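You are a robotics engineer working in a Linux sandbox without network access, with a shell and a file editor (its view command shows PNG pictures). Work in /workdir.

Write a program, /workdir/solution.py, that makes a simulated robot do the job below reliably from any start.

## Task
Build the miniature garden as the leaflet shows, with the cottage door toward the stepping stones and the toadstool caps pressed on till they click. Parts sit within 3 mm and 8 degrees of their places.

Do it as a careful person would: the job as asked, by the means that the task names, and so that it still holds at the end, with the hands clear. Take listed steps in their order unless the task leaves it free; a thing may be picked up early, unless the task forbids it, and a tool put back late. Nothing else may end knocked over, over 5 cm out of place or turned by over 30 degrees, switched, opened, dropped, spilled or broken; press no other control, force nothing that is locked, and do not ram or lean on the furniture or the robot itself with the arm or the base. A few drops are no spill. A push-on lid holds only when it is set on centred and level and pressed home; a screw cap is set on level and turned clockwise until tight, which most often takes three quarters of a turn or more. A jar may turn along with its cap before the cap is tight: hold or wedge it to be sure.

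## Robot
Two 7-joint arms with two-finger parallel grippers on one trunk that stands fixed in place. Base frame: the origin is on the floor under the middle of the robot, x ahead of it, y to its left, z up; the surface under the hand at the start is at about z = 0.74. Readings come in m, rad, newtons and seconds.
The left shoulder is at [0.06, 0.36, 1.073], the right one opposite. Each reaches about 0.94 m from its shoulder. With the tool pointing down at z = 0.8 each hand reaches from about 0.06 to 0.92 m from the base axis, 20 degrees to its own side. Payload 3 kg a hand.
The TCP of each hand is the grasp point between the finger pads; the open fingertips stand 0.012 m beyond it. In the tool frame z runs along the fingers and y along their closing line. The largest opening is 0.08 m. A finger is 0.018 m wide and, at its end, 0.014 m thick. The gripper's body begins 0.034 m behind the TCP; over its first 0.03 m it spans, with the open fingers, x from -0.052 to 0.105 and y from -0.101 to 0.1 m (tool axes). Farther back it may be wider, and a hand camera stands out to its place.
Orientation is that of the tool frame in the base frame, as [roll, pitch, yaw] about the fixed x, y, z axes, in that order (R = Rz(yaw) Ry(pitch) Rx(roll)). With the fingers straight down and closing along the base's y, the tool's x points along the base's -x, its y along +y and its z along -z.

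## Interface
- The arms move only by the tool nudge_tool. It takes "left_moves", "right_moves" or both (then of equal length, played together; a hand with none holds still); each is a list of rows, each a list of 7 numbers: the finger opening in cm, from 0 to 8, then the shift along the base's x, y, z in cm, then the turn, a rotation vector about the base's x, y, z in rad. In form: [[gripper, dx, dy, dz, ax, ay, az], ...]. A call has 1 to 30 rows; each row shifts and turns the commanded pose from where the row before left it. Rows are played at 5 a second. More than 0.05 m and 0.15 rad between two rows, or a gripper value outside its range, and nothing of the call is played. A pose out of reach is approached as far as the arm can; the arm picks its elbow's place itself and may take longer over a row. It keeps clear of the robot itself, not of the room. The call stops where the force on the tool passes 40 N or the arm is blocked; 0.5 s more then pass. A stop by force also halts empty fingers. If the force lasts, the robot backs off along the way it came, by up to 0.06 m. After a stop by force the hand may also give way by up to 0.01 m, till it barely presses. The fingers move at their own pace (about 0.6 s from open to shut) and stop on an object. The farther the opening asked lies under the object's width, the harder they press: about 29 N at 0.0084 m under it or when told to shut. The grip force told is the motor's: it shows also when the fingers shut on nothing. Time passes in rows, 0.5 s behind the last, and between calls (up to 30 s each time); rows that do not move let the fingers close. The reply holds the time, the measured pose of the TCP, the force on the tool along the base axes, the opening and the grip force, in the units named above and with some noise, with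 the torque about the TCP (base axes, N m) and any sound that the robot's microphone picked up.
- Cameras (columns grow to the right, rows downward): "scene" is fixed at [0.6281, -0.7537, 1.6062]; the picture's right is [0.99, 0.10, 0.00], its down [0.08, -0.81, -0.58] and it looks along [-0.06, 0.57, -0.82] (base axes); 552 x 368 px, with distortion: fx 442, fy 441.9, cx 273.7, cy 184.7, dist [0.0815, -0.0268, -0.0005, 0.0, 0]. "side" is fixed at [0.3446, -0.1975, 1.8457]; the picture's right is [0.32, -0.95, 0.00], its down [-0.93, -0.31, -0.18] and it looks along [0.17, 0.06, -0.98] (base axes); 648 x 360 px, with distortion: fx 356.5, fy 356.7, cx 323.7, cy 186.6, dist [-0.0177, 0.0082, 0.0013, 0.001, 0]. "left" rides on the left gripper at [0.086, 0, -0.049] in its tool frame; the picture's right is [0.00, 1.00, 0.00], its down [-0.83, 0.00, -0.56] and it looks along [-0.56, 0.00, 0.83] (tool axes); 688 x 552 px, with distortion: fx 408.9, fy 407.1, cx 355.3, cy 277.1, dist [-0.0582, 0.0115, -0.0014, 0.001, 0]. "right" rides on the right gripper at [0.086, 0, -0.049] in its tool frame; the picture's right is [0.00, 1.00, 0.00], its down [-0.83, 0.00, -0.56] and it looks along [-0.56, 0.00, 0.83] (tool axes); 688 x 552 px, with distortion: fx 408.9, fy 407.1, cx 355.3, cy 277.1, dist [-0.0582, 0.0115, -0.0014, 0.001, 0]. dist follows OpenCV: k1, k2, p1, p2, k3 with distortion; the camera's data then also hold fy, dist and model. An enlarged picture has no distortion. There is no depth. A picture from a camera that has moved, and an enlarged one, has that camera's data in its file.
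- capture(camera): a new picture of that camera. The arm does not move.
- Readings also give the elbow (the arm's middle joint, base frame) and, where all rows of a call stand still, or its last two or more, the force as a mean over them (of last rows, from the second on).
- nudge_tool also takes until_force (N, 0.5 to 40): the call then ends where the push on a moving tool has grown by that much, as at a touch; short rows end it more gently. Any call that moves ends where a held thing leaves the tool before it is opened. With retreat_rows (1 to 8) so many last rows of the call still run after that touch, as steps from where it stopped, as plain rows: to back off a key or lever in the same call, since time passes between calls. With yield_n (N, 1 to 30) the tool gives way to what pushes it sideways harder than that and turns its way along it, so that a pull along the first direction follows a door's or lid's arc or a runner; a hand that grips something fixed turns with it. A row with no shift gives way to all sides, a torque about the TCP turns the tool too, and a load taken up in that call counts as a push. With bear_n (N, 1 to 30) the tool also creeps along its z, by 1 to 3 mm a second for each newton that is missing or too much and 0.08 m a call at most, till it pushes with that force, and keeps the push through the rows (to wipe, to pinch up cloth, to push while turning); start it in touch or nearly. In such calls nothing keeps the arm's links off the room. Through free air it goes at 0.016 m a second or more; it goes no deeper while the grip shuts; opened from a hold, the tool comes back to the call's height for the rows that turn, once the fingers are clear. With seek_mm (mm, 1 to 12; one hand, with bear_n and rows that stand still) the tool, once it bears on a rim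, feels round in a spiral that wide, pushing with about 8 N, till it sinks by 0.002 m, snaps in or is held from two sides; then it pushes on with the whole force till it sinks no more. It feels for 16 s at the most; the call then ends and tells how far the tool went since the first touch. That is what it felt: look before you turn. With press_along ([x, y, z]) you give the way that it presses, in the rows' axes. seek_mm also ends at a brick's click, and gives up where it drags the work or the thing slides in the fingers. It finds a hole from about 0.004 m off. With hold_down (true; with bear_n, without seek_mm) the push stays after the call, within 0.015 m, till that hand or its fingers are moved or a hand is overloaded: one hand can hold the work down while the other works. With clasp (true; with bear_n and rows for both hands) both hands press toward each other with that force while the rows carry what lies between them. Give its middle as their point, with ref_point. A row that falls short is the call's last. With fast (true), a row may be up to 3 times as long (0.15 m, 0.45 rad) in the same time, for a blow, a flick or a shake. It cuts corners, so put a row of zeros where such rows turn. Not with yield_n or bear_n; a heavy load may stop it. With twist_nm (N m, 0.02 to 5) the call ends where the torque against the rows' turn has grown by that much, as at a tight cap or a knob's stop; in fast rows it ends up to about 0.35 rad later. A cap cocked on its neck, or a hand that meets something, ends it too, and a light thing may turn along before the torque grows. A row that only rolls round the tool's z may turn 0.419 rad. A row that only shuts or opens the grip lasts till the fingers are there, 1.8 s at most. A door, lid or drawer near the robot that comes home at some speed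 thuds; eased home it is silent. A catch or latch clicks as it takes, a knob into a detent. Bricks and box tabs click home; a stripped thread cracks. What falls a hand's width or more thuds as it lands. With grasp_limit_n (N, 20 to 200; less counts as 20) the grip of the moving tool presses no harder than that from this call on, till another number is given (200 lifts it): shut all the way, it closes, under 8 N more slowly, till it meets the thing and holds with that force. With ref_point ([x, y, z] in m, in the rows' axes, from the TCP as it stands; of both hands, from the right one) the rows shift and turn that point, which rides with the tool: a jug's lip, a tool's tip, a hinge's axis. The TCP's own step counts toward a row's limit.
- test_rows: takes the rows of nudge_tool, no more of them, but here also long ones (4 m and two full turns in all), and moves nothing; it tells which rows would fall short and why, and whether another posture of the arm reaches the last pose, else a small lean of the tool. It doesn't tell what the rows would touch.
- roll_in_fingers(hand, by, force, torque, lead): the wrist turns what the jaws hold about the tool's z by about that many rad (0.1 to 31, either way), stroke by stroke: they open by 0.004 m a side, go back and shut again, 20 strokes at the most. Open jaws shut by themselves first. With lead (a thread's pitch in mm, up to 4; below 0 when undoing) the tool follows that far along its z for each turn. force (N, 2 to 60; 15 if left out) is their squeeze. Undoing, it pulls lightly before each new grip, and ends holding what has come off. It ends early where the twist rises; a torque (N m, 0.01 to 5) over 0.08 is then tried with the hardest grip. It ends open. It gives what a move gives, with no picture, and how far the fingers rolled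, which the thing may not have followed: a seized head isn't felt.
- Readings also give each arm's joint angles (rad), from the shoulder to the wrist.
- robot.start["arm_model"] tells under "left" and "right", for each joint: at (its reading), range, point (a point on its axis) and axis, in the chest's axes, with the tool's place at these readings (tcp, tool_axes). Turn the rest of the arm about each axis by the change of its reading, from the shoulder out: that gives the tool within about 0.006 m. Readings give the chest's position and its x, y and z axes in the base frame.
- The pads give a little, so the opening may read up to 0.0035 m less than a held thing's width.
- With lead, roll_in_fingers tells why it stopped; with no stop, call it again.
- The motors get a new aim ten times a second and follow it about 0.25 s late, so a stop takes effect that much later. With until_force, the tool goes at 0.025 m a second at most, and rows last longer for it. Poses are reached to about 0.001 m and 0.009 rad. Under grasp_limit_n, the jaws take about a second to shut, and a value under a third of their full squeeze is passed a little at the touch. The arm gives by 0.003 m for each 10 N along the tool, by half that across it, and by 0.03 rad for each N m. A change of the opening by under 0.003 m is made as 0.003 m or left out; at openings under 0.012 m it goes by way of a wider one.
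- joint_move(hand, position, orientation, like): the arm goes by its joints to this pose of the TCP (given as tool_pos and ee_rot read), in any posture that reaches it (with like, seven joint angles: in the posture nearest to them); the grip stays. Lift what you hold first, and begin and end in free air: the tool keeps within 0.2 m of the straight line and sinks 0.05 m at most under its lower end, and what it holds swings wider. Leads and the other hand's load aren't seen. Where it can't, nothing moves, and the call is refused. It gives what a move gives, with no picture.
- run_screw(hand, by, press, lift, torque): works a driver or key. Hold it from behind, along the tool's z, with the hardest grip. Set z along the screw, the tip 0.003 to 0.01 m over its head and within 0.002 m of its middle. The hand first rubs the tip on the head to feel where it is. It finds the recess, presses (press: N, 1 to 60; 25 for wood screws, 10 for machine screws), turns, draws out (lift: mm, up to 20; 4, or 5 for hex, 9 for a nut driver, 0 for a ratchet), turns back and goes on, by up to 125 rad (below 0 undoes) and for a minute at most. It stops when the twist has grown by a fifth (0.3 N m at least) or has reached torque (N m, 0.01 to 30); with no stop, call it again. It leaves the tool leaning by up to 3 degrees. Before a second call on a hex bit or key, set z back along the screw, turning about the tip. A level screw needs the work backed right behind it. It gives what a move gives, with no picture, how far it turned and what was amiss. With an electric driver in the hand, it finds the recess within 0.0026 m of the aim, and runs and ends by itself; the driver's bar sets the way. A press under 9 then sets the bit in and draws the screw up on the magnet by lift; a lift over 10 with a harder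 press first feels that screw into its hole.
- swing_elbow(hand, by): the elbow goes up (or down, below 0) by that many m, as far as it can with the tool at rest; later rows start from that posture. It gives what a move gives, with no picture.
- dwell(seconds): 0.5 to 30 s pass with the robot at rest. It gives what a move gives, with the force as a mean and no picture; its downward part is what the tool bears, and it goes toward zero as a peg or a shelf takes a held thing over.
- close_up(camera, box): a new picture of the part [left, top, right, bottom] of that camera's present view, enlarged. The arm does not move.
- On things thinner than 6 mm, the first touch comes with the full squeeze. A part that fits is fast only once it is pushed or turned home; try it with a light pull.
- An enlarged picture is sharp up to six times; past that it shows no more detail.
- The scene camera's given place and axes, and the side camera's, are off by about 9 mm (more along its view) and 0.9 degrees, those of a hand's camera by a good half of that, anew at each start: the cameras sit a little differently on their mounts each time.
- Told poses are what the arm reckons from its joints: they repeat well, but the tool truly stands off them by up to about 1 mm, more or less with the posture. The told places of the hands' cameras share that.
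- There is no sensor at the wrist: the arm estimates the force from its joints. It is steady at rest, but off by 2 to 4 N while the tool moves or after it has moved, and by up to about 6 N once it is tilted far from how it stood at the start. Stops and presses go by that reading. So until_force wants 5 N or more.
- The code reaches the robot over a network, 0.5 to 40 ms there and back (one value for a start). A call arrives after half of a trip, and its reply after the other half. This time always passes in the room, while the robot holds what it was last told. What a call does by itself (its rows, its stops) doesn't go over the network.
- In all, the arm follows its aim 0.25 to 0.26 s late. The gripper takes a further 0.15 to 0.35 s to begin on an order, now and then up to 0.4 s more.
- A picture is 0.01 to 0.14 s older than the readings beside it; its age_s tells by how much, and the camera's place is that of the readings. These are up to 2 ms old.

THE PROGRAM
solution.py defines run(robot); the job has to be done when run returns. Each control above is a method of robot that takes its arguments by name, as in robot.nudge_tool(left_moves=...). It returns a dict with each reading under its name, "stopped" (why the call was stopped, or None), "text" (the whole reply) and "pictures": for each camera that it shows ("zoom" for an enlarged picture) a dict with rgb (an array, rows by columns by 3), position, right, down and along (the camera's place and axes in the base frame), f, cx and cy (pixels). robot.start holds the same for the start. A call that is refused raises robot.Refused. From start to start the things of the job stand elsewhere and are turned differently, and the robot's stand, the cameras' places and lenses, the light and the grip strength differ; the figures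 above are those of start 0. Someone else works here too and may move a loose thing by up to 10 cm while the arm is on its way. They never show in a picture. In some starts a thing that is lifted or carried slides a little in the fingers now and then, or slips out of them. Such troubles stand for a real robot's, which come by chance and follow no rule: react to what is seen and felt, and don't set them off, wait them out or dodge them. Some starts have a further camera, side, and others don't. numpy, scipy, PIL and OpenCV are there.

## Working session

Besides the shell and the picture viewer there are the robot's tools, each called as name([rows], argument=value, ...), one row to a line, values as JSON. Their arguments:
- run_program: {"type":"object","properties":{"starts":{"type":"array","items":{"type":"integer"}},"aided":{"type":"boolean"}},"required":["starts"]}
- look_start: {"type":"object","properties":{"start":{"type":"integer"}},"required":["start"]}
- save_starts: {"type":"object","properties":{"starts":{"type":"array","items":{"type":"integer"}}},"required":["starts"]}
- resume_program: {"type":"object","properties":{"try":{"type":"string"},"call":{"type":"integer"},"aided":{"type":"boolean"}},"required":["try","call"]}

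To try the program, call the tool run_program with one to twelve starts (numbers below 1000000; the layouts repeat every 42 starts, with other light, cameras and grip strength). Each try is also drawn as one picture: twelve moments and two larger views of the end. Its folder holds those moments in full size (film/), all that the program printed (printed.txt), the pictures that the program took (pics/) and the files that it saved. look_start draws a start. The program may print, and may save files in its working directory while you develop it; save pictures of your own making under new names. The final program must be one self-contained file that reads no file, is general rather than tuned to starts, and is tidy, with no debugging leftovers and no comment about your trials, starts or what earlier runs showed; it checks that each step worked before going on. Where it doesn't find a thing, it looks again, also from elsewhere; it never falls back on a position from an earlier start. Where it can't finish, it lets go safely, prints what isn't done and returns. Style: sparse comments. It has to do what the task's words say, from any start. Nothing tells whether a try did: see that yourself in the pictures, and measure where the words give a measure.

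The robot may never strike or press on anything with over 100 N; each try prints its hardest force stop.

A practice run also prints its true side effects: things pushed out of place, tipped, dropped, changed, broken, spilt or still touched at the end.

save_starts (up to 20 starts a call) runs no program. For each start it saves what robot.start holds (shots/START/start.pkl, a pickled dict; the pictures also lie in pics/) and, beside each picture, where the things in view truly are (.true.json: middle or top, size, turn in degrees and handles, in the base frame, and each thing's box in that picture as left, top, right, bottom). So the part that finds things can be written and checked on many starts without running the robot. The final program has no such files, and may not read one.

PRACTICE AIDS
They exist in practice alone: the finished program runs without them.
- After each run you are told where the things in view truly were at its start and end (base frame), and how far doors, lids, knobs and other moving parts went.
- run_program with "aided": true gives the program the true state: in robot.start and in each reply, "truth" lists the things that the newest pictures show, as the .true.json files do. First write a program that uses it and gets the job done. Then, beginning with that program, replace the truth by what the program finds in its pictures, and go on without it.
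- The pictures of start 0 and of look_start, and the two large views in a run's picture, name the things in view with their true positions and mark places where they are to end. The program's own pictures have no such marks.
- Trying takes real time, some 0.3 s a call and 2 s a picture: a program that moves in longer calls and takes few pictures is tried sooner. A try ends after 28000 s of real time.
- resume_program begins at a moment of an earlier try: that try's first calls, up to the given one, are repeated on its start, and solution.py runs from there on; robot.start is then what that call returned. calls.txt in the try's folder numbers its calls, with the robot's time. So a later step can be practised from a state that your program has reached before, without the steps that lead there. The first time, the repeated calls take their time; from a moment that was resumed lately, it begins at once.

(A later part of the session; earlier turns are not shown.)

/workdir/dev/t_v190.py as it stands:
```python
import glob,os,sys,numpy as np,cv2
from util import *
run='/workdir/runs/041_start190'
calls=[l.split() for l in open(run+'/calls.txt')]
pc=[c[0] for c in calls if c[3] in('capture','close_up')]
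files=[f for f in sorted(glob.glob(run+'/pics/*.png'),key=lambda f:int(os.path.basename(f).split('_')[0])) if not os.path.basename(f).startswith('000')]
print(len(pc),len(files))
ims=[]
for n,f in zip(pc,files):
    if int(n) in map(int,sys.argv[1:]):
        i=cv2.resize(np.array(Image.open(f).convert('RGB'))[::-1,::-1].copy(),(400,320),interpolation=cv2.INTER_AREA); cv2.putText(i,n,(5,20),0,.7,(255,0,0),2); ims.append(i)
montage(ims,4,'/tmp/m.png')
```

run_program(starts=[153,154,155,156,157,158,159,160,161,162,163,164])

```text
start 153: the program ran to its end; ended at 705 s after 349 calls; force stops 0; side effects: none; picture: runs/043_start153/film.png
truly, at the start (base frame, m): garden base middle [0.571, -0.168, 0.752], turned -112.0 degrees; cottage middle [0.602, 0.079, 0.766], turned 74.0 degrees; footbridge middle [0.601, -0.496, 0.758], turned -35.0 degrees; picket fence middle [0.702, -0.376, 0.758], turned 132.0 degrees; picket fence middle [0.642, -0.643, 0.758], turned 124.0 degrees; fir trunk middle [0.733, -0.046, 0.774], turned -76.0 degrees; toadstool stem middle [0.748, -0.465, 0.757], turned -16.0 degrees; toadstool stem middle [0.761, -0.19, 0.757], turned -84.0 degrees; lamp post middle [0.683, 0.057, 0.773], turned -72.0 degrees; cottage roof middle [0.581, 0.216, 0.755], turned 171.0 degrees; chimney middle [0.717, 0.189, 0.759], turned -41.0 degrees; lower fir tier middle [0.424, 0.093, 0.752], turned 179.0 degrees; fir top middle [0.772, -0.135, 0.761], turned -120.0 degrees; toadstool cap middle [0.685, -0.517, 0.749], turned -56.0 degrees; toadstool cap middle [0.57, -0.382, 0.749], turned -114.0 degrees; spout middle [0.56, 0.295, 0.754], turned -90.0 degrees
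truly, at the end (base frame, m): garden base middle [0.571, -0.168, 0.752], turned -112.0 degrees; cottage middle [0.616, -0.165, 0.776], turned -112.0 degrees; footbridge middle [0.521, -0.185, 0.768], turned -112.0 degrees; picket fence middle [0.543, -0.061, 0.768], turned 68.0 degrees; picket fence middle [0.597, -0.279, 0.768], turned -112.0 degrees; fir trunk middle [0.649, -0.098, 0.784], turned -88.0 degrees; toadstool stem middle [0.592, -0.077, 0.767], turned 117.0 degrees; toadstool stem middle [0.569, -0.231, 0.767], turned 104.0 degrees; lamp post middle [0.514, -0.257, 0.783], turned -112.0 degrees; cottage roof middle [0.616, -0.166, 0.81], turned 68.0 degrees; chimney middle [0.617, -0.166, 0.829], turned -112.0 degrees; lower fir tier middle [0.649, -0.098, 0.792], turned 158.0 degrees; fir top middle [0.648, -0.098, 0.825], turned -122.0 degrees; toadstool cap middle [0.592, -0.077, 0.788], turned -103.0 degrees; toadstool cap middle [0.569, -0.231, 0.788], turned -111.0 degrees; middle slate middle [0.623, 0.5, 0.745], turned -90.0 degrees
The garden is built.

start 154: the program ran to its end; ended at 1070 s after 503 calls; force stops 0; side effects: none; picture: runs/043_start154/film.png
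truly, at the start (base frame, m): garden base middle [0.605, -0.08, 0.752], turned -90.0 degrees; cottage middle [0.654, 0.201, 0.766], turned 156.0 degrees; footbridge middle [0.479, -0.338, 0.758], turned 159.0 degrees; picket fence middle [0.753, -0.295, 0.758], turned -167.0 degrees; picket fence middle [0.394, -0.294, 0.758], turned 130.0 degrees; fir trunk middle [0.678, 0.095, 0.774], turned -114.0 degrees; toadstool stem middle [0.483, -0.18, 0.757], turned 116.0 degrees; toadstool stem middle [0.726, -0.179, 0.757], turned -145.0 degrees; lamp post middle [0.805, 0.147, 0.773], turned -123.0 degrees; cottage roof middle [0.55, 0.205, 0.755], turned 155.0 degrees; chimney middle [0.731, 0.114, 0.759], turned -131.0 degrees; lower fir tier middle [0.899, 0.169, 0.752], turned 23.0 degrees; fir top middle [0.767, -0.044, 0.761], turned 54.0 degrees; toadstool cap middle [0.599, -0.492, 0.749], turned 145.0 degrees; toadstool cap middle [0.664, -0.324, 0.749], turned 32.0 degrees; plant cup middle [0.635, 0.402, 0.773], turned -90.0 degrees
truly, at the end (base frame, m): garden base middle [0.605, -0.08, 0.752], turned -90.0 degrees; cottage middle [0.645, -0.06, 0.776], turned -90.0 degrees; footbridge middle [0.565, -0.114, 0.768], turned -90.0 degrees; picket fence middle [0.671, -0.153, 0.774], turned 90.0 degrees; picket fence middle [0.54, 0.008, 0.768], turned -90.0 degrees; fir trunk middle [0.651, 0.014, 0.784], turned -125.0 degrees; toadstool stem middle [0.628, -0.138, 0.767], turned 32.0 degrees; toadstool stem middle [0.59, 0.013, 0.767], turned 169.0 degrees; lamp post middle [0.585, -0.184, 0.783], turned 180.0 degrees; cottage roof middle [0.645, -0.06, 0.81], turned -90.0 degrees; chimney middle [0.646, -0.06, 0.829], turned -90.0 degrees; lower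 fir tier middle [0.651, 0.014, 0.792], turned -69.0 degrees; fir top middle [0.651, 0.013, 0.825], turned -120.0 degrees; toadstool cap middle [0.628, -0.138, 0.788], turned -174.0 degrees; toadstool cap middle [0.59, 0.013, 0.788], turned -8.0 degrees; middle slate middle [0.623, 0.6, 0.745], turned -90.0 degrees
The picket fence does not sit well.
The picket fence does not sit well.
The picket fence does not sit well.
The picket fence does not sit well.
Not done: picket fence

start 155: the program ran to its end; ended at 670 s after 348 calls; force stops 0; side effects: none; picture: runs/043_start155/film.png
truly, at the start (base frame, m): garden base middle [0.656, -0.201, 0.752], turned -85.0 degrees; cottage middle [0.518, 0.004, 0.766], turned 143.0 degrees; footbridge middle [0.49, -0.292, 0.758], turned 155.0 degrees; picket fence middle [0.638, -0.387, 0.758], turned -162.0 degrees; picket fence middle [0.806, -0.386, 0.758], turned -147.0 degrees; fir trunk middle [0.667, -0.033, 0.774], turned -122.0 degrees; toadstool stem middle [0.721, -0.523, 0.757], turned 69.0 degrees; toadstool stem middle [0.661, -0.429, 0.757], turned -73.0 degrees; lamp post middle [0.802, 0.087, 0.773], turned -69.0 degrees; cottage roof middle [0.755, -0.009, 0.755], turned 54.0 degrees; chimney middle [0.802, 0.169, 0.759], turned -120.0 degrees; lower fir tier middle [0.485, 0.136, 0.752], turned 109.0 degrees; fir top middle [0.696, 0.065, 0.761], turned -98.0 degrees; toadstool cap middle [0.875, -0.446, 0.749], turned -115.0 degrees; toadstool cap middle [0.441, -0.359, 0.749], turned -1.0 degrees; plant cup middle [0.685, 0.302, 0.773], turned -90.0 degrees
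truly, at the end (base frame, m): garden base middle [0.656, -0.201, 0.752], turned -85.0 degrees; cottage middle [0.694, -0.178, 0.776], turned -84.0 degrees; footbridge middle [0.619, -0.239, 0.768], turned 95.0 degrees; picket fence middle [0.582, -0.119, 0.768], turned -85.0 degrees; picket fence middle [0.73, -0.286, 0.768], turned -85.0 degrees; fir trunk middle [0.692, -0.103, 0.784], turned -121.0 degrees; toadstool stem middle [0.632, -0.11, 0.767], turned 49.0 degrees; toadstool stem middle [0.683, -0.257, 0.767], turned -44.0 degrees; lamp post middle [0.645, -0.306, 0.783], turned -175.0 degrees; cottage roof middle [0.694, -0.178, 0.81], turned -84.0 degrees; chimney middle [0.694, -0.178, 0.829], turned -174.0 degrees; lower fir tier middle [0.693, -0.102, 0.792], turned 127.0 degrees; fir top middle [0.692, -0.103, 0.825], turned -115.0 degrees; toadstool cap middle [0.632, -0.11, 0.788], turned -110.0 degrees; toadstool cap middle [0.683, -0.257, 0.788], turned -82.0 degrees; waterfall basin middle [0.655, 0.69, 0.768], turned -90.0 degrees
The garden is built.

start 156: the program ran to its end; ended at 757 s after 381 calls; force stops 0; side effects: none; picture: runs/043_start156/film.png
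truly, at the start (base frame, m): garden base middle [0.664, -0.118, 0.752], turned -91.0 degrees; cottage middle [0.439, 0.255, 0.766], turned -32.0 degrees; footbridge middle [0.723, -0.345, 0.758], turned 105.0 degrees; picket fence middle [0.746, 0.123, 0.758], turned -29.0 degrees; picket fence middle [0.777, -0.482, 0.758], turned -31.0 degrees; fir trunk middle [0.691, 0.106, 0.774], turned -115.0 degrees; toadstool stem middle [0.551, -0.184, 0.757], turned -75.0 degrees; toadstool stem middle [0.715, -0.278, 0.757], turned 124.0 degrees; lamp post middle [0.803, 0.15, 0.773], turned -125.0 degrees; cottage roof middle [0.637, 0.305, 0.755], turned -125.0 degrees; chimney middle [0.599, 0.149, 0.759], turned -171.0 degrees; lower fir tier middle [0.593, 0.087, 0.752], turned 84.0 degrees; fir top middle [0.81, 0.054, 0.761], turned -121.0 degrees; toadstool cap middle [0.821, -0.313, 0.749], turned -90.0 degrees; toadstool cap middle [0.549, -0.346, 0.749], turned 120.0 degrees; spout middle [0.61, 0.395, 0.754], turned -90.0 degrees
truly, at the end (base frame, m): garden base middle [0.664, -0.118, 0.752], turned -91.0 degrees; cottage middle [0.704, -0.099, 0.776], turned -91.0 degrees; footbridge middle [0.623, -0.152, 0.768], turned -91.0 degrees; picket fence middle [0.599, -0.029, 0.768], turned -91.0 degrees; picket fence middle [0.729, -0.211, 0.768], turned 89.0 degrees; fir trunk middle [0.711, -0.024, 0.784], turned -120.0 degrees; toadstool stem middle [0.685, -0.175, 0.767], turned 143.0 degrees; toadstool stem middle [0.65, -0.025, 0.767], turned 9.0 degrees; lamp post middle [0.643, -0.221, 0.783], turned 179.0 degrees; cottage roof middle [0.704, -0.099, 0.81], turned 89.0 degrees; chimney middle [0.705, -0.099, 0.829], turned 89.0 degrees;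 lower fir tier middle [0.71, -0.025, 0.792], turned 90.0 degrees; fir top middle [0.71, -0.024, 0.825], turned -81.0 degrees; toadstool cap middle [0.685, -0.175, 0.788], turned -61.0 degrees; toadstool cap middle [0.65, -0.025, 0.788], turned 77.0 degrees; smallest slate middle [0.595, 0.465, 0.745], turned -90.0 degrees
Trying again: the picket fence is not seen in the hand.
The garden is built.

start 157: the program ran to its end; ended at 751 s after 366 calls; force stops 0; side effects: none; picture: runs/043_start157/film.png
truly, at the start (base frame, m): garden base middle [0.668, -0.159, 0.752], turned -91.0 degrees; cottage middle [0.66, 0.189, 0.766], turned 95.0 degrees; footbridge middle [0.491, -0.137, 0.758], turned -99.0 degrees; picket fence middle [0.516, -0.294, 0.758], turned 2.0 degrees; picket fence middle [0.399, -0.322, 0.758], turned -56.0 degrees; fir trunk middle [0.683, 0.075, 0.774], turned -126.0 degrees; toadstool stem middle [0.783, -0.358, 0.757], turned -140.0 degrees; toadstool stem middle [0.662, -0.338, 0.757], turned 101.0 degrees; lamp post middle [0.71, 0.181, 0.773], turned -68.0 degrees; cottage roof middle [0.748, 0.059, 0.755], turned 23.0 degrees; chimney middle [0.567, 0.159, 0.759], turned 94.0 degrees; lower fir tier middle [0.787, 0.279, 0.752], turned 152.0 degrees; fir top middle [0.801, -0.111, 0.761], turned -118.0 degrees; toadstool cap middle [0.725, -0.414, 0.749], turned -16.0 degrees; toadstool cap middle [0.7, -0.484, 0.749], turned 96.0 degrees; spout middle [0.61, 0.345, 0.754], turned -90.0 degrees
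truly, at the end (base frame, m): garden base middle [0.668, -0.159, 0.752], turned -91.0 degrees; cottage middle [0.709, -0.14, 0.776], turned -91.0 degrees; footbridge middle [0.627, -0.193, 0.768], turned 89.0 degrees; picket fence middle [0.732, -0.253, 0.768], turned 89.0 degrees; picket fence middle [0.605, -0.069, 0.768], turned 89.0 degrees; fir trunk middle [0.716, -0.066, 0.784], turned -137.0 degrees; toadstool stem middle [0.689, -0.218, 0.767], turned 175.0 degrees; lamp post middle [0.646, -0.263, 0.783], turned -1.0 degrees; cottage roof middle [0.71, -0.14, 0.81], turned -91.0 degrees; chimney middle [0.709, -0.14, 0.829], turned 179.0 degrees; lower fir tier middle [0.716, -0.067, 0.792], turned 88.0 degrees; fir top middle [0.716, -0.066, 0.825], turned 19.0 degrees; toadstool cap middle [0.656, -0.066, 0.788], turned -53.0 degrees; toadstool cap middle [0.689, -0.218, 0.788], turned 140.0 degrees; largest slate middle [0.59, 0.535, 0.745], turned -90.0 degrees; middle slate middle [0.673, 0.55, 0.745], turned -90.0 degrees
The garden is built.

start 158: the program ran to its end; ended at 713 s after 350 calls; force stops 0; side effects: none; picture: runs/043_start158/film.png
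truly, at the start (base frame, m): garden base middle [0.596, -0.167, 0.752], turned -82.0 degrees; cottage middle [0.419, -0.052, 0.766], turned 115.0 degrees; footbridge middle [0.754, -0.127, 0.758], turned 154.0 degrees; picket fence middle [0.615, -0.562, 0.758], turned 121.0 degrees; picket fence middle [0.384, -0.249, 0.758], turned -34.0 degrees; fir trunk middle [0.68, 0.05, 0.774], turned -100.0 degrees; toadstool stem middle [0.773, -0.289, 0.757], turned 70.0 degrees; toadstool stem middle [0.882, -0.421, 0.757], turned 11.0 degrees; lamp post middle [0.697, 0.149, 0.773], turned -109.0 degrees; cottage roof middle [0.749, -0.029, 0.755], turned 120.0 degrees; chimney middle [0.612, 0.293, 0.759], turned 143.0 degrees; lower fir tier middle [0.781, 0.255, 0.752], turned -151.0 degrees; fir top middle [0.63, 0.113, 0.761], turned -84.0 degrees; toadstool cap middle [0.571, -0.483, 0.749], turned 0.0 degrees; toadstool cap middle [0.746, -0.209, 0.749], turned 176.0 degrees; largest slate middle [0.54, 0.535, 0.745], turned -90.0 degrees
truly, at the end (base frame, m): garden base middle [0.596, -0.167, 0.752], turned -82.0 degrees; cottage middle [0.633, -0.142, 0.776], turned -82.0 degrees; footbridge middle [0.561, -0.208, 0.768], turned 98.0 degrees; picket fence middle [0.518, -0.09, 0.768], turned -82.0 degrees; picket fence middle [0.675, -0.249, 0.768], turned 98.0 degrees; fir trunk middle [0.627, -0.068, 0.784], turned -107.0 degrees; toadstool stem middle [0.568, -0.079, 0.767], turned 33.0 degrees; toadstool stem middle [0.626, -0.222, 0.767], turned 44.0 degrees; lamp post middle [0.59, -0.273, 0.783], turned -82.0 degrees; cottage roof middle [0.633, -0.142, 0.81], turned 98.0 degrees; chimney middle [0.633, -0.142, 0.829], turned -172.0 degrees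; lower fir tier middle [0.627, -0.068, 0.792], turned -142.0 degrees; fir top middle [0.627, -0.068, 0.825], turned -112.0 degrees; toadstool cap middle [0.568, -0.079, 0.788], turned -18.0 degrees; toadstool cap middle [0.626, -0.222, 0.788], turned -160.0 degrees; middle slate middle [0.623, 0.55, 0.745], turned -90.0 degrees
The garden is built.

start 159: the program ran to its end; ended at 804 s after 385 calls; force stops 0; side effects: none; picture: runs/043_start159/film.png
truly, at the start (base frame, m): garden base middle [0.586, -0.182, 0.752], turned 178.0 degrees; cottage middle [0.79, -0.079, 0.766], turned 68.0 degrees; footbridge middle [0.58, -0.541, 0.758], turned -63.0 degrees; picket fence middle [0.483, -0.374, 0.758], turned 3.0 degrees; picket fence middle [0.718, -0.449, 0.758], turned -144.0 degrees; fir trunk middle [0.675, -0.039, 0.774], turned -120.0 degrees; toadstool stem middle [0.634, -0.485, 0.757], turned 148.0 degrees; toadstool stem middle [0.655, -0.548, 0.757], turned 139.0 degrees; lamp post middle [0.787, 0.001, 0.773], turned -86.0 degrees; cottage roof middle [0.843, 0.094, 0.755], turned 59.0 degrees; chimney middle [0.674, 0.013, 0.759], turned -123.0 degrees; lower fir tier middle [0.591, 0.009, 0.752], turned -119.0 degrees; fir top middle [0.672, 0.08, 0.761], turned -109.0 degrees; toadstool cap middle [0.773, -0.298, 0.749], turned -10.0 degrees; toadstool cap middle [0.792, -0.403, 0.749], turned -11.0 degrees; spout middle [0.61, 0.295, 0.754], turned -90.0 degrees
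truly, at the end (base frame, m): garden base middle [0.586, -0.182, 0.752], turned 178.0 degrees; cottage middle [0.605, -0.222, 0.776], turned 178.0 degrees; footbridge middle [0.552, -0.14, 0.768], turned 178.0 degrees; picket fence middle [0.492, -0.244, 0.768], turned -3.0 degrees; picket fence middle [0.677, -0.119, 0.768], turned 178.0 degrees; fir trunk middle [0.678, -0.23, 0.784], turned -143.0 degrees; toadstool stem middle [0.679, -0.17, 0.767], turned -144.0 degrees; toadstool stem middle [0.527, -0.201, 0.767], turned 102.0 degrees; lamp post middle [0.483, -0.157, 0.783], turned -2.0 degrees; cottage roof middle [0.606, -0.222, 0.81], turned -2.0 degrees; chimney middle [0.606, -0.222, 0.829], turned 178.0 degrees; lower fir tier middle [0.678, -0.23, 0.792], turned -156.0 degrees; fir top middle [0.678, -0.23, 0.825], turned -122.0 degrees; toadstool cap middle [0.679, -0.17, 0.788], turned 43.0 degrees; toadstool cap middle [0.527, -0.201, 0.788], turned 7.0 degrees; waterfall basin middle [0.655, 0.69, 0.768], turned -90.0 degrees
Trying again: the cottage was not gripped well.
The garden is built.

start 160: the program ran to its end; ended at 703 s after 353 calls; force stops 0; side effects: none; picture: runs/043_start160/film.png
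truly, at the start (base frame, m): garden base middle [0.5, -0.281, 0.752], turned -1.0 degrees; cottage middle [0.724, 0.19, 0.766], turned 57.0 degrees; footbridge middle [0.905, -0.434, 0.758], turned 10.0 degrees; picket fence middle [0.514, -0.48, 0.758], turned 101.0 degrees; picket fence middle [0.807, -0.395, 0.758], turned 96.0 degrees; fir trunk middle [0.703, -0.037, 0.774], turned -55.0 degrees; toadstool stem middle [0.677, -0.144, 0.757], turned 169.0 degrees; toadstool stem middle [0.505, -0.077, 0.757], turned 66.0 degrees; lamp post middle [0.667, 0.171, 0.773], turned -96.0 degrees; cottage roof middle [0.567, 0.058, 0.755], turned 125.0 degrees; chimney middle [0.684, 0.113, 0.759], turned 71.0 degrees; lower fir tier middle [0.861, 0.206, 0.752], turned -154.0 degrees; fir top middle [0.597, 0.175, 0.761], turned 144.0 degrees; toadstool cap middle [0.779, -0.508, 0.749], turned 24.0 degrees; toadstool cap middle [0.684, -0.415, 0.749], turned -113.0 degrees; spout middle [0.61, 0.345, 0.754], turned -90.0 degrees
truly, at the end (base frame, m): garden base middle [0.501, -0.281, 0.752], turned -1.0 degrees; cottage middle [0.482, -0.241, 0.776], turned -1.0 degrees; footbridge middle [0.535, -0.322, 0.768], turned 179.0 degrees; picket fence middle [0.593, -0.216, 0.768], turned -1.0 degrees; picket fence middle [0.412, -0.346, 0.768], turned 179.0 degrees; fir trunk middle [0.408, -0.235, 0.784], turned -83.0 degrees; toadstool stem middle [0.559, -0.26, 0.767], turned -77.0 degrees; toadstool stem middle [0.409, -0.294, 0.767], turned -15.0 degrees; lamp post middle [0.604, -0.303, 0.783], turned -91.0 degrees; cottage roof middle [0.482, -0.24, 0.81], turned -1.0 degrees; chimney middle [0.482, -0.24, 0.829], turned 179.0 degrees; lower fir tier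 middle [0.408, -0.234, 0.792], turned 179.0 degrees; fir top middle [0.407, -0.234, 0.825], turned 139.0 degrees; toadstool cap middle [0.559, -0.26, 0.788], turned 48.0 degrees; toadstool cap middle [0.409, -0.294, 0.788], turned -173.0 degrees; largest slate middle [0.59, 0.535, 0.745], turned -90.0 degrees
Trying again: the cottage is not where it was.
The garden is built.

start 161: the program ran to its end; ended at 1015 s after 446 calls; force stops 0; side effects: none; picture: runs/043_start161/film.png
truly, at the start (base frame, m): garden base middle [0.709, -0.011, 0.752], turned -180.0 degrees; cottage middle [0.673, 0.184, 0.766], turned 13.0 degrees; footbridge middle [0.52, -0.167, 0.758], turned 39.0 degrees; picket fence middle [0.907, -0.308, 0.758], turned -144.0 degrees; picket fence middle [0.75, -0.371, 0.758], turned 138.0 degrees; fir trunk middle [0.75, 0.19, 0.774], turned -62.0 degrees; toadstool stem middle [0.664, -0.314, 0.757], turned -75.0 degrees; toadstool stem middle [0.687, -0.158, 0.757], turned 127.0 degrees; lamp post middle [0.767, 0.141, 0.773], turned -59.0 degrees; cottage roof middle [0.785, 0.3, 0.755], turned -131.0 degrees; chimney middle [0.617, 0.155, 0.759], turned 3.0 degrees; lower fir tier middle [0.511, 0.079, 0.752], turned -39.0 degrees; fir top middle [0.878, -0.069, 0.761], turned 71.0 degrees; toadstool cap middle [0.808, -0.193, 0.749], turned 138.0 degrees; toadstool cap middle [0.437, -0.126, 0.749], turned -120.0 degrees; spout middle [0.66, 0.445, 0.754], turned -90.0 degrees
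truly, at the end (base frame, m): garden base middle [0.709, -0.011, 0.752], turned 180.0 degrees; cottage middle [0.729, -0.051, 0.776], turned 180.0 degrees; footbridge middle [0.675, 0.029, 0.768], turned -180.0 degrees; picket fence middle [0.617, -0.076, 0.768], turned 0.0 degrees; picket fence middle [0.798, 0.055, 0.768], turned 180.0 degrees; fir trunk middle [0.804, -0.056, 0.784], turned -51.0 degrees; toadstool stem middle [0.651, -0.033, 0.767], turned -104.0 degrees; toadstool stem middle [0.802, 0.004, 0.767], turned 131.0 degrees; lamp post middle [0.605, 0.009, 0.783], turned 1.0 degrees; cottage roof middle [0.73, -0.052, 0.81], turned 180.0 degrees; chimney middle [0.73, -0.052, 0.829], turned 0.0 degrees; lower fir tier middle [0.804, -0.056, 0.792], turned -50.0 degrees; fir top middle [0.804, -0.056, 0.825], turned -170.0 degrees; toadstool cap middle [0.651, -0.033, 0.788], turned 134.0 degrees; toadstool cap middle [0.802, 0.004, 0.788], turned -80.0 degrees; smallest slate middle [0.645, 0.515, 0.745], turned -90.0 degrees
Trying again: the fir top cannot be grasped.
The garden is built.

start 162: the program ran to its end; ended at 906 s after 410 calls; force stops 0; side effects: none; picture: runs/043_start162/film.png
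truly, at the start (base frame, m): garden base middle [0.564, -0.175, 0.752], turned -94.0 degrees; cottage middle [0.649, 0.085, 0.766], turned -164.0 degrees; footbridge middle [0.717, -0.33, 0.758], turned -9.0 degrees; picket fence middle [0.932, -0.431, 0.758], turned 2.0 degrees; picket fence middle [0.863, -0.468, 0.758], turned -105.0 degrees; fir trunk middle [0.728, -0.083, 0.774], turned -98.0 degrees; toadstool stem middle [0.63, -0.404, 0.757], turned -169.0 degrees; toadstool stem middle [0.7, -0.173, 0.757], turned -16.0 degrees; lamp post middle [0.626, 0.004, 0.773], turned -90.0 degrees; cottage roof middle [0.43, 0.158, 0.755], turned 76.0 degrees; chimney middle [0.513, 0.216, 0.759], turned -45.0 degrees; lower fir tier middle [0.785, 0.189, 0.752], turned -143.0 degrees; fir top middle [0.561, 0.049, 0.761], turned -59.0 degrees; toadstool cap middle [0.539, -0.379, 0.749], turned -170.0 degrees; toadstool cap middle [0.433, -0.409, 0.749], turned 130.0 degrees; spout middle [0.56, 0.295, 0.754], turned -90.0 degrees
truly, at the end (base frame, m): garden base middle [0.564, -0.175, 0.752], turned -94.0 degrees; cottage middle [0.605, -0.158, 0.776], turned -94.0 degrees; footbridge middle [0.521, -0.207, 0.768], turned 86.0 degrees; picket fence middle [0.622, -0.272, 0.768], turned -94.0 degrees; picket fence middle [0.505, -0.083, 0.768], turned 85.0 degrees; fir trunk middle [0.616, -0.085, 0.784], turned -97.0 degrees; toadstool stem middle [0.556, -0.082, 0.767], turned 107.0 degrees; toadstool stem middle [0.581, -0.234, 0.767], turned -106.0 degrees; lamp post middle [0.536, -0.277, 0.783], turned 175.0 degrees; cottage roof middle [0.605, -0.158, 0.81], turned 86.0 degrees; chimney middle [0.605, -0.158, 0.829], turned -4.0 degrees; lower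 fir tier middle [0.616, -0.085, 0.792], turned -163.0 degrees; fir top middle [0.616, -0.085, 0.825], turned 56.0 degrees; toadstool cap middle [0.556, -0.082, 0.788], turned 171.0 degrees; toadstool cap middle [0.581, -0.234, 0.788], turned -119.0 degrees; middle slate middle [0.623, 0.5, 0.745], turned -90.0 degrees
The garden is built.

start 163: the program ran to its end; ended at 699 s after 349 calls; force stops 0; side effects: none; picture: runs/043_start163/film.png
truly, at the start (base frame, m): garden base middle [0.655, -0.03, 0.752], turned -90.0 degrees; cottage middle [0.445, -0.162, 0.766], turned 29.0 degrees; footbridge middle [0.579, -0.206, 0.758], turned 158.0 degrees; picket fence middle [0.857, -0.313, 0.758], turned -57.0 degrees; picket fence middle [0.701, -0.225, 0.758], turned 85.0 degrees; fir trunk middle [0.699, 0.128, 0.774], turned -81.0 degrees; toadstool stem middle [0.802, 0.04, 0.757], turned -41.0 degrees; toadstool stem middle [0.724, -0.292, 0.757], turned -104.0 degrees; lamp post middle [0.799, 0.101, 0.773], turned -77.0 degrees; cottage roof middle [0.513, 0.078, 0.755], turned 91.0 degrees; chimney middle [0.784, 0.186, 0.759], turned -87.0 degrees; lower fir tier middle [0.6, 0.21, 0.752], turned -73.0 degrees; fir top middle [0.771, 0.325, 0.761], turned 88.0 degrees; toadstool cap middle [0.619, -0.275, 0.749], turned -180.0 degrees; toadstool cap middle [0.761, -0.426, 0.749], turned 16.0 degrees; spout middle [0.61, 0.445, 0.754], turned -90.0 degrees
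truly, at the end (base frame, m): garden base middle [0.655, -0.03, 0.752], turned -90.0 degrees; cottage middle [0.695, -0.01, 0.776], turned -90.0 degrees; footbridge middle [0.615, -0.065, 0.768], turned -90.0 degrees; picket fence middle [0.721, -0.122, 0.768], turned 90.0 degrees; picket fence middle [0.589, 0.059, 0.768], turned 90.0 degrees; fir trunk middle [0.701, 0.064, 0.784], turned -96.0 degrees; toadstool stem middle [0.677, -0.088, 0.767], turned -50.0 degrees; toadstool stem middle [0.64, 0.062, 0.767], turned -154.0 degrees; lamp post middle [0.636, -0.134, 0.783], turned -90.0 degrees; cottage roof middle [0.696, -0.01, 0.81], turned -90.0 degrees; chimney middle [0.696, -0.01, 0.829], turned 0.0 degrees; lower fir tier middle [0.7, 0.064, 0.792], turned -99.0 degrees; fir top middle [0.701, 0.064, 0.825], turned 80.0 degrees; toadstool cap middle [0.677, -0.088, 0.788], turned -148.0 degrees; toadstool cap middle [0.64, 0.062, 0.788], turned -28.0 degrees; plant cup middle [0.685, 0.452, 0.773], turned -90.0 degrees
Trying again: the lamp post needs another grasp.
The garden is built.

start 164: the program ran to its end; ended at 926 s after 450 calls; force stops 0; side effects: none; picture: runs/043_start164/film.png
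truly, at the start (base frame, m): garden base middle [0.428, 0.008, 0.752], turned 163.0 degrees; cottage middle [0.531, 0.379, 0.766], turned 133.0 degrees; footbridge middle [0.436, -0.163, 0.758], turned 159.0 degrees; picket fence middle [0.7, -0.14, 0.758], turned -138.0 degrees; picket fence middle [0.63, -0.042, 0.758], turned -155.0 degrees; fir trunk middle [0.646, 0.146, 0.774], turned -58.0 degrees; toadstool stem middle [0.643, -0.313, 0.757], turned 154.0 degrees; toadstool stem middle [0.675, -0.27, 0.757], turned 15.0 degrees; lamp post middle [0.724, 0.271, 0.773], turned -104.0 degrees; cottage roof middle [0.694, 0.375, 0.755], turned -13.0 degrees; chimney middle [0.542, 0.307, 0.759], turned -166.0 degrees; lower fir tier middle [0.563, 0.176, 0.752], turned -76.0 degrees; fir top middle [0.54, 0.255, 0.761], turned 35.0 degrees; toadstool cap middle [0.632, -0.408, 0.749], turned -22.0 degrees; toadstool cap middle [0.811, -0.265, 0.749], turned 135.0 degrees; plant cup middle [0.635, 0.502, 0.773], turned -90.0 degrees
truly, at the end (base frame, m): garden base middle [0.428, 0.008, 0.752], turned 163.0 degrees; cottage middle [0.435, -0.036, 0.776], turned 163.0 degrees; footbridge middle [0.406, 0.056, 0.768], turned 163.0 degrees; picket fence middle [0.532, 0.044, 0.768], turned 163.0 degrees; picket fence middle [0.322, -0.028, 0.768], turned 163.0 degrees; fir trunk middle [0.505, -0.063, 0.784], turned -91.0 degrees; toadstool stem middle [0.366, 0.004, 0.767], turned 81.0 degrees; toadstool stem middle [0.521, -0.005, 0.767], turned -138.0 degrees; lamp post middle [0.335, 0.058, 0.783], turned -108.0 degrees; cottage roof middle [0.435, -0.036, 0.81], turned 163.0 degrees; chimney middle [0.435, -0.036, 0.829], turned 163.0 degrees;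 lower fir tier middle [0.505, -0.064, 0.792], turned -88.0 degrees; fir top middle [0.506, -0.063, 0.825], turned 34.0 degrees; toadstool cap middle [0.366, 0.004, 0.788], turned -21.0 degrees; toadstool cap middle [0.521, -0.005, 0.788], turned 173.0 degrees; plant cup middle [0.635, 0.502, 0.773], turned -90.0 degrees
Trying again: the right arm was stopped: stopped in row 15 (right hand): the held thing left the tool; the commanded pose is now the measured one.
The garden is built.
```

```bash
cd /workdir/dev; sed -i "s#run='/workdir/runs/041_start190'#run='/workdir/runs/043_start154'#; s#(400,320)#(300,240)#; s#montage(ims,4#montage(ims,6#" t_v190.py; awk '$1>185&&$1<395{printf "%s:%s ", $1, substr($4,1,2)} END{print ""}' ../runs/043_start154/calls.txt | sed 's/[0-9]*:nu //g'; python3 t_v190.py $(seq 195 300)
```

```text
191:cl 193:ca 194:cl 202:cl 205:cl 211:cl 214:ca 215:cl 223:cl 226:cl 231:cl 234:ca 235:cl 243:cl 246:cl 251:cl 252:cl 254:ca 255:cl 256:cl 264:cl 266:cl 271:cl 274:ca 275:cl 283:cl 285:sw 287:cl 292:cl 294:ca 295:cl 303:cl 305:cl 310:cl 313:cl 314:cl 315:cl 325:cl 327:cl 332:cl 334:cl 335:cl 336:cl 346:cl 348:ca 349:cl 350:cl 351:cl 352:cl 353:cl 354:cl 355:cl 356:cl 358:ca 359:cl 360:cl 361:cl 362:cl 363:cl 364:cl 365:cl 366:cl 368:ca 369:cl 370:cl 371:cl 372:cl 373:cl 374:cl 375:cl 376:cl 378:ca 379:cl 381:ca 382:cl 384:cl 389:cl 390:cl 392:ca 393:cl 394:cl 
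198 198
```

View /tmp/m.png

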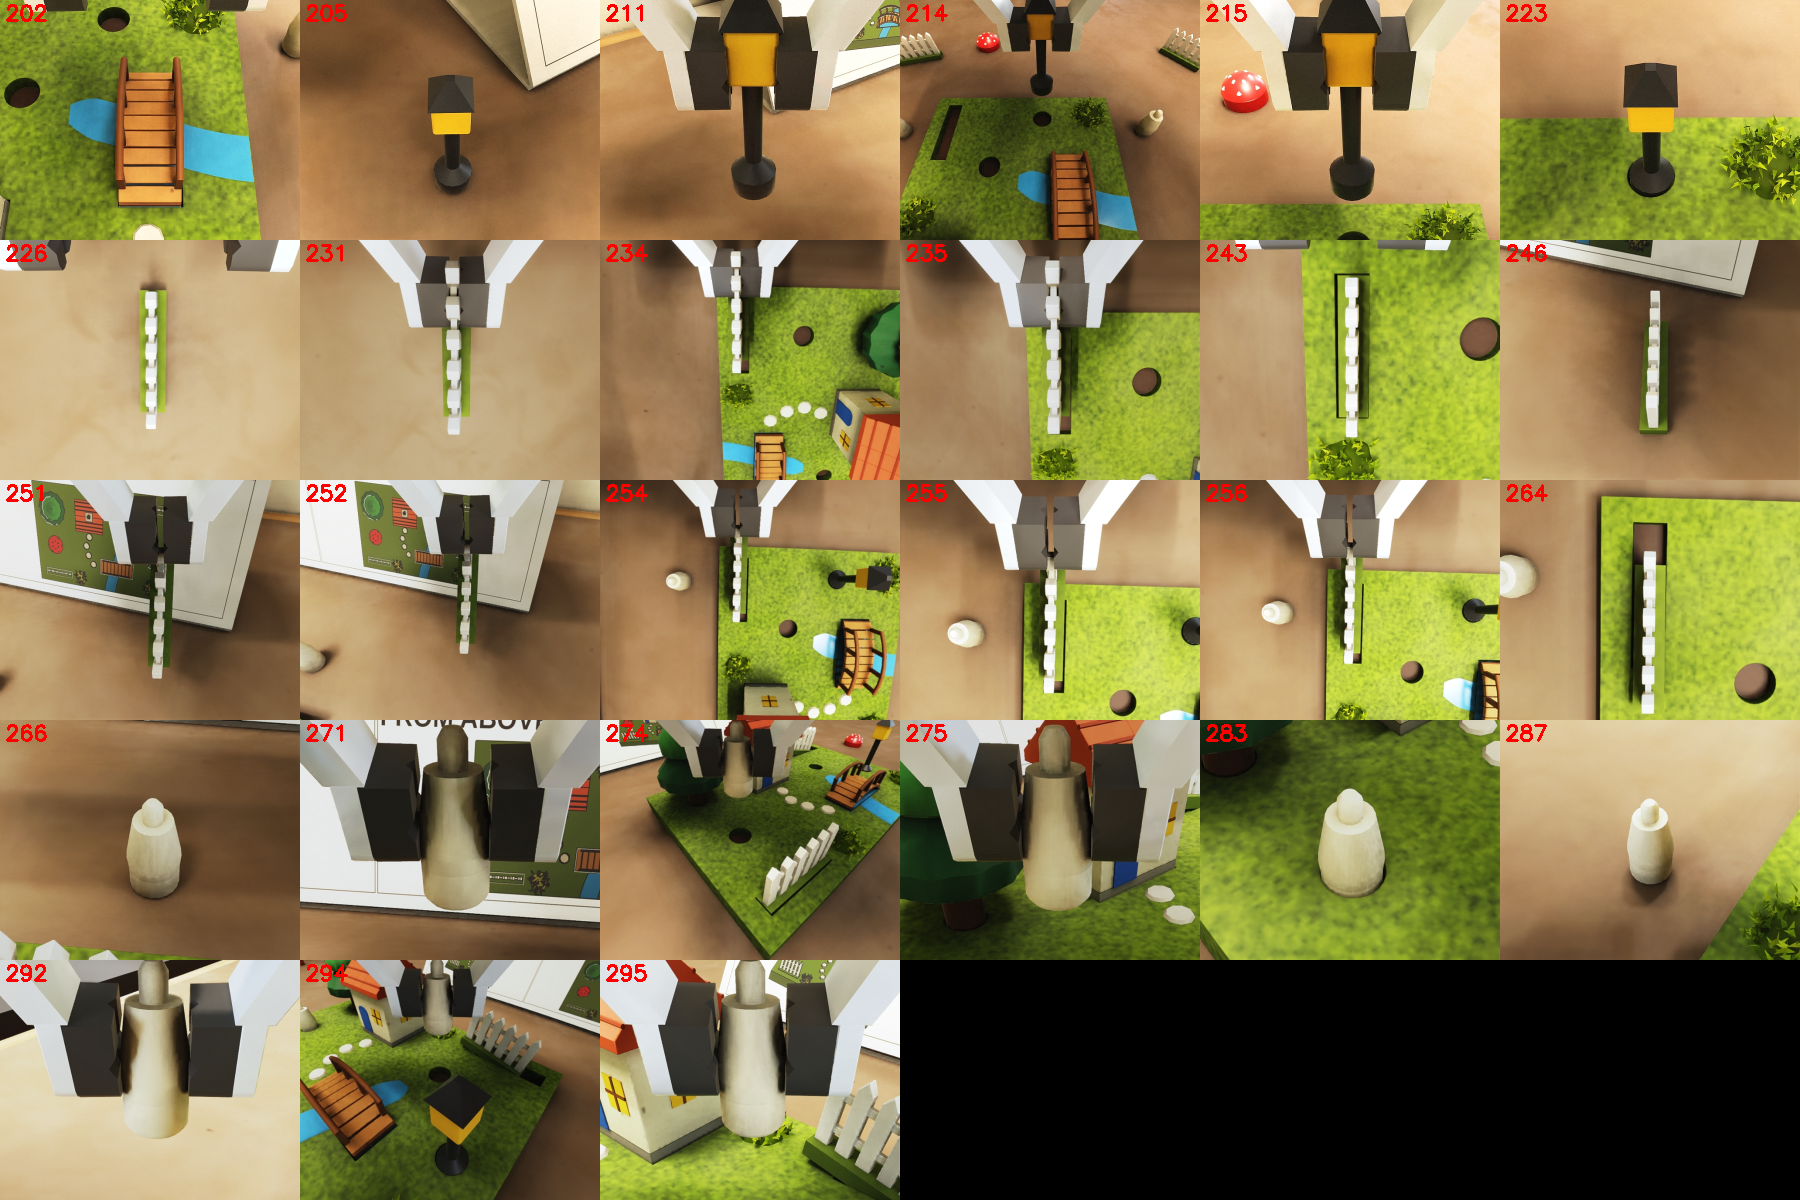

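```bash
cd /workdir/dev; awk '$1>395{printf "%s:%s ", $1, substr($4,1,2)} END{print ""}' ../runs/043_start154/calls.txt | sed 's/[0-9]*:nu //g'; python3 t_v190.py 379 382 384 389 390 392 393 394 $(seq 395 445); sed -n '/^BRIDGE = /,/^LAMP/p;/^FENCE = /,/^[A-Z]* = K/p' ../src/b_kit.py; sed -n '/    def refit(/,/^    def [a-z_]*(self/p' ../src/g_world.py; grep -n -A12 "def play" ../src/b_kit.py
```

```text
402:cl 404:ca 405:cl 407:ca 408:cl 410:cl 415:cl 416:cl 418:ca 419:cl 427:cl 429:ca 430:cl 432:ca 433:cl 435:cl 440:cl 441:cl 443:ca 444:cl 445:cl 453:cl 455:ca 456:cl 458:ca 459:cl 461:ca 463:ca 465:ca 467:ca 468:cl 469:cl 470:cl 471:cl 472:cl 473:cl 474:cl 475:cl 477:ca 478:cl 479:cl 480:cl 481:cl 482:cl 483:cl 484:cl 485:cl 487:ca 488:cl 489:cl 490:cl 491:cl 492:cl 493:cl 494:cl 495:cl 497:ca 498:cl 500:ca 501:cl 
198 198
BRIDGE = Kind("footbridge", bridge_solids(), 180, True, 7.5,
              [(ACROSS, 26, 21, 10, (0,), 0), (ACROSS, 26, 26.5, 10, (0,), 1),
               (ALONG, 56, 22, 15, (-11.5, 11.5), 6), (ALONG, 66, 9, 0, (0,), 10)])
FENCE = Kind("picket fence", fence_solids(), 180, True, 7.5,
FENCE = Kind("picket fence", fence_solids(), 180, True, 7.5,
             [(ACROSS, 4, 19, 10, (0, -19, 19), 0), (ACROSS, 4, 26, 10, (0, -19, 19), 1.5),
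             [(ACROSS, 4, 19, 10, (0, -19, 19), 0), (ACROSS, 4, 26, 10, (0, -19, 19), 1.5),
              (ALONG, 54, 20, 10, (0,), 3), (ALONG, 54, 25, 10, (0,), 5), (ALONG, 56, 8, -0.5, (0,), 10)])
              (ALONG, 54, 20, 10, (0,), 3), (ALONG, 54, 25, 10, (0,), 5), (ALONG, 56, 8, -0.5, (0,), 10)])
STEM = Kind("toadstool stem", [lathe([(7, 0), (8, 1), (8, 9)], "cream"), lathe([(8, 9), (8.5, 14.3), (6, 28)], "cream"),
STEM = Kind("toadstool stem", [lathe([(7, 0), (8, 1), (8, 9)], "cream"), lathe([(8, 9), (8.5, 14.3), (6, 28)], "cream"),
                               lathe([(3, 28), (3, 33), (1.8, 34.8)], "cream")],
            0, False, 7.5, [(ANY, 17, 18.5, 9.5, (0,), 0), (ANY, 16, 2, -12, (0,), 5)])
CAP = Kind("toadstool cap", [lathe([(16, 0), (16, 8.8), (14.2, 12), (11.1, 15.3), (6, 17.6), (0.5, 18.5)], "red")],
           0, False, 7, [(ANY, 32, 10.5, 2, (0,), 0)])

TOADSTOOL = Kind("toadstool", STEM.shape.solids[:2] + [Solid(CAP.shape.points + UP * 28, "red")],
                 0, False, 7.5, [(ANY, 32, 38.5, 30, (0,), 0)])
LOOKALIKES = {STEM: CHIMNEY, CHIMNEY: STEM}

# The leaflet's order: kind, seat in the base's frame, and the earlier step that it rests on.
# The last two steps take the place of a stem's and a cap's once these have clicked together.
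STEPS = [(TRUNK, (-94, 45, FLOOR), None), (COTTAGE, (-20, 40, FLOOR), None),
         (TIER, (-94, 45, 40), 0), (ROOF, (-20, 40, 55), 1),
         (TOP, (-94, 45, 64), 0), (CHIMNEY, (-20, 40, 70), 3),
         (BRIDGE, (35, -40, FLOOR), None), (LAMP, (104, -20, FLOOR), None),
         (FENCE, (-88, -66, FLOOR), None), (FENCE, (92, 66, FLOOR), None),
         (STEM, (-92, -15, FLOOR), None), (STEM, (58, 22, FLOOR), None),
         (CAP, (-92, -15, 38), 10), (CAP, (58, 22, 38), 11),
         (TOADSTOOL, (-92, -15, FLOOR), None), (TOADSTOOL, (58, 22, FLOOR), None)]

SLAB = Shape([box(pm(130), pm(85), (0, LAWN), "grass")])
SHRUBS = Shape([Solid(np.vstack([ring(r + 1, LAWN, 10), ring(r, LAWN + 7, 10), ring(r / 2, LAWN + 11, 10)]) + (x, y, 0),
                      "grass") for x, y, r in BUSHES])
BASE_CLOUD = np.vstack([ring(r * k, LAWN + h, 10) + (x, y, 0) for x, y, r in BUSHES for k, h in ((1, 1), (0.5, 6))])

# The leaflet's frame: on the table under the middle of its front edge, x pointing behind it.
BOARD = Shape([prism([(0, 5), (4, 2.5), (148.5, 262.2), (152.5, 259.7)], pm(210), 1, "white")])
STAND = Shape([box((2, 200), pm(210), (0, 4), "white"), prism([(4, 4), (200, 4), (120, 205)], pm(8), 1, "white")])
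LEAFLET_CLOUD = np.vstack([skin(Shape([s]), 8.0) for s in BOARD.solids + STAND.solids])
    def refit(self, part, views, spread):
        """Corrects a part's pose if enough of its edges show; returns their share, lessened where its colour is wrong."""
        about = part.middle() if part.step is None else part.T[:3, 3]
        T, share = fit(views, part.kind.edges, part.T, about, part.kind.shape.radius, spread, others=self.hiding(part))
        share *= min(0.5 + 1.25 * self.hue_share(part, views, T), 1)
        note("refit", part.kind.name, T[:3, 3], T[:3, 3] - part.T[:3, 3], deg(turn_of(T @ inv(part.T))), share, views=views, part=(part.kind, T))
        if share > 0.45:
            part.T = T
        return share

    def fit_base(self, views, spread, about, guess):
88:    def play(self, T, slack):
89-        """How far a loose part at T may be off in each of its six freedoms, if it is slack mm off along the table."""
90-        swing = min(slack / self.span, 0.15)
91-        if tilt_of(T) < 0.01:
92-            return slack, slack, 0.3, 1e-4, 1e-4, swing if self.period else 1e-4
93-        return slack, slack, 0.7, 0.03, 0.03, swing
94-
95-    def turns(self):
96-        """The turns about its axis with which it may be set in."""
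97-        return np.arange(0, 6.28, self.period if self.keyed else rad(10))
98-
99-    def rests(self):
100-        """The poses other than upright in which it can lie on a level floor, its middle over the origin."""
```

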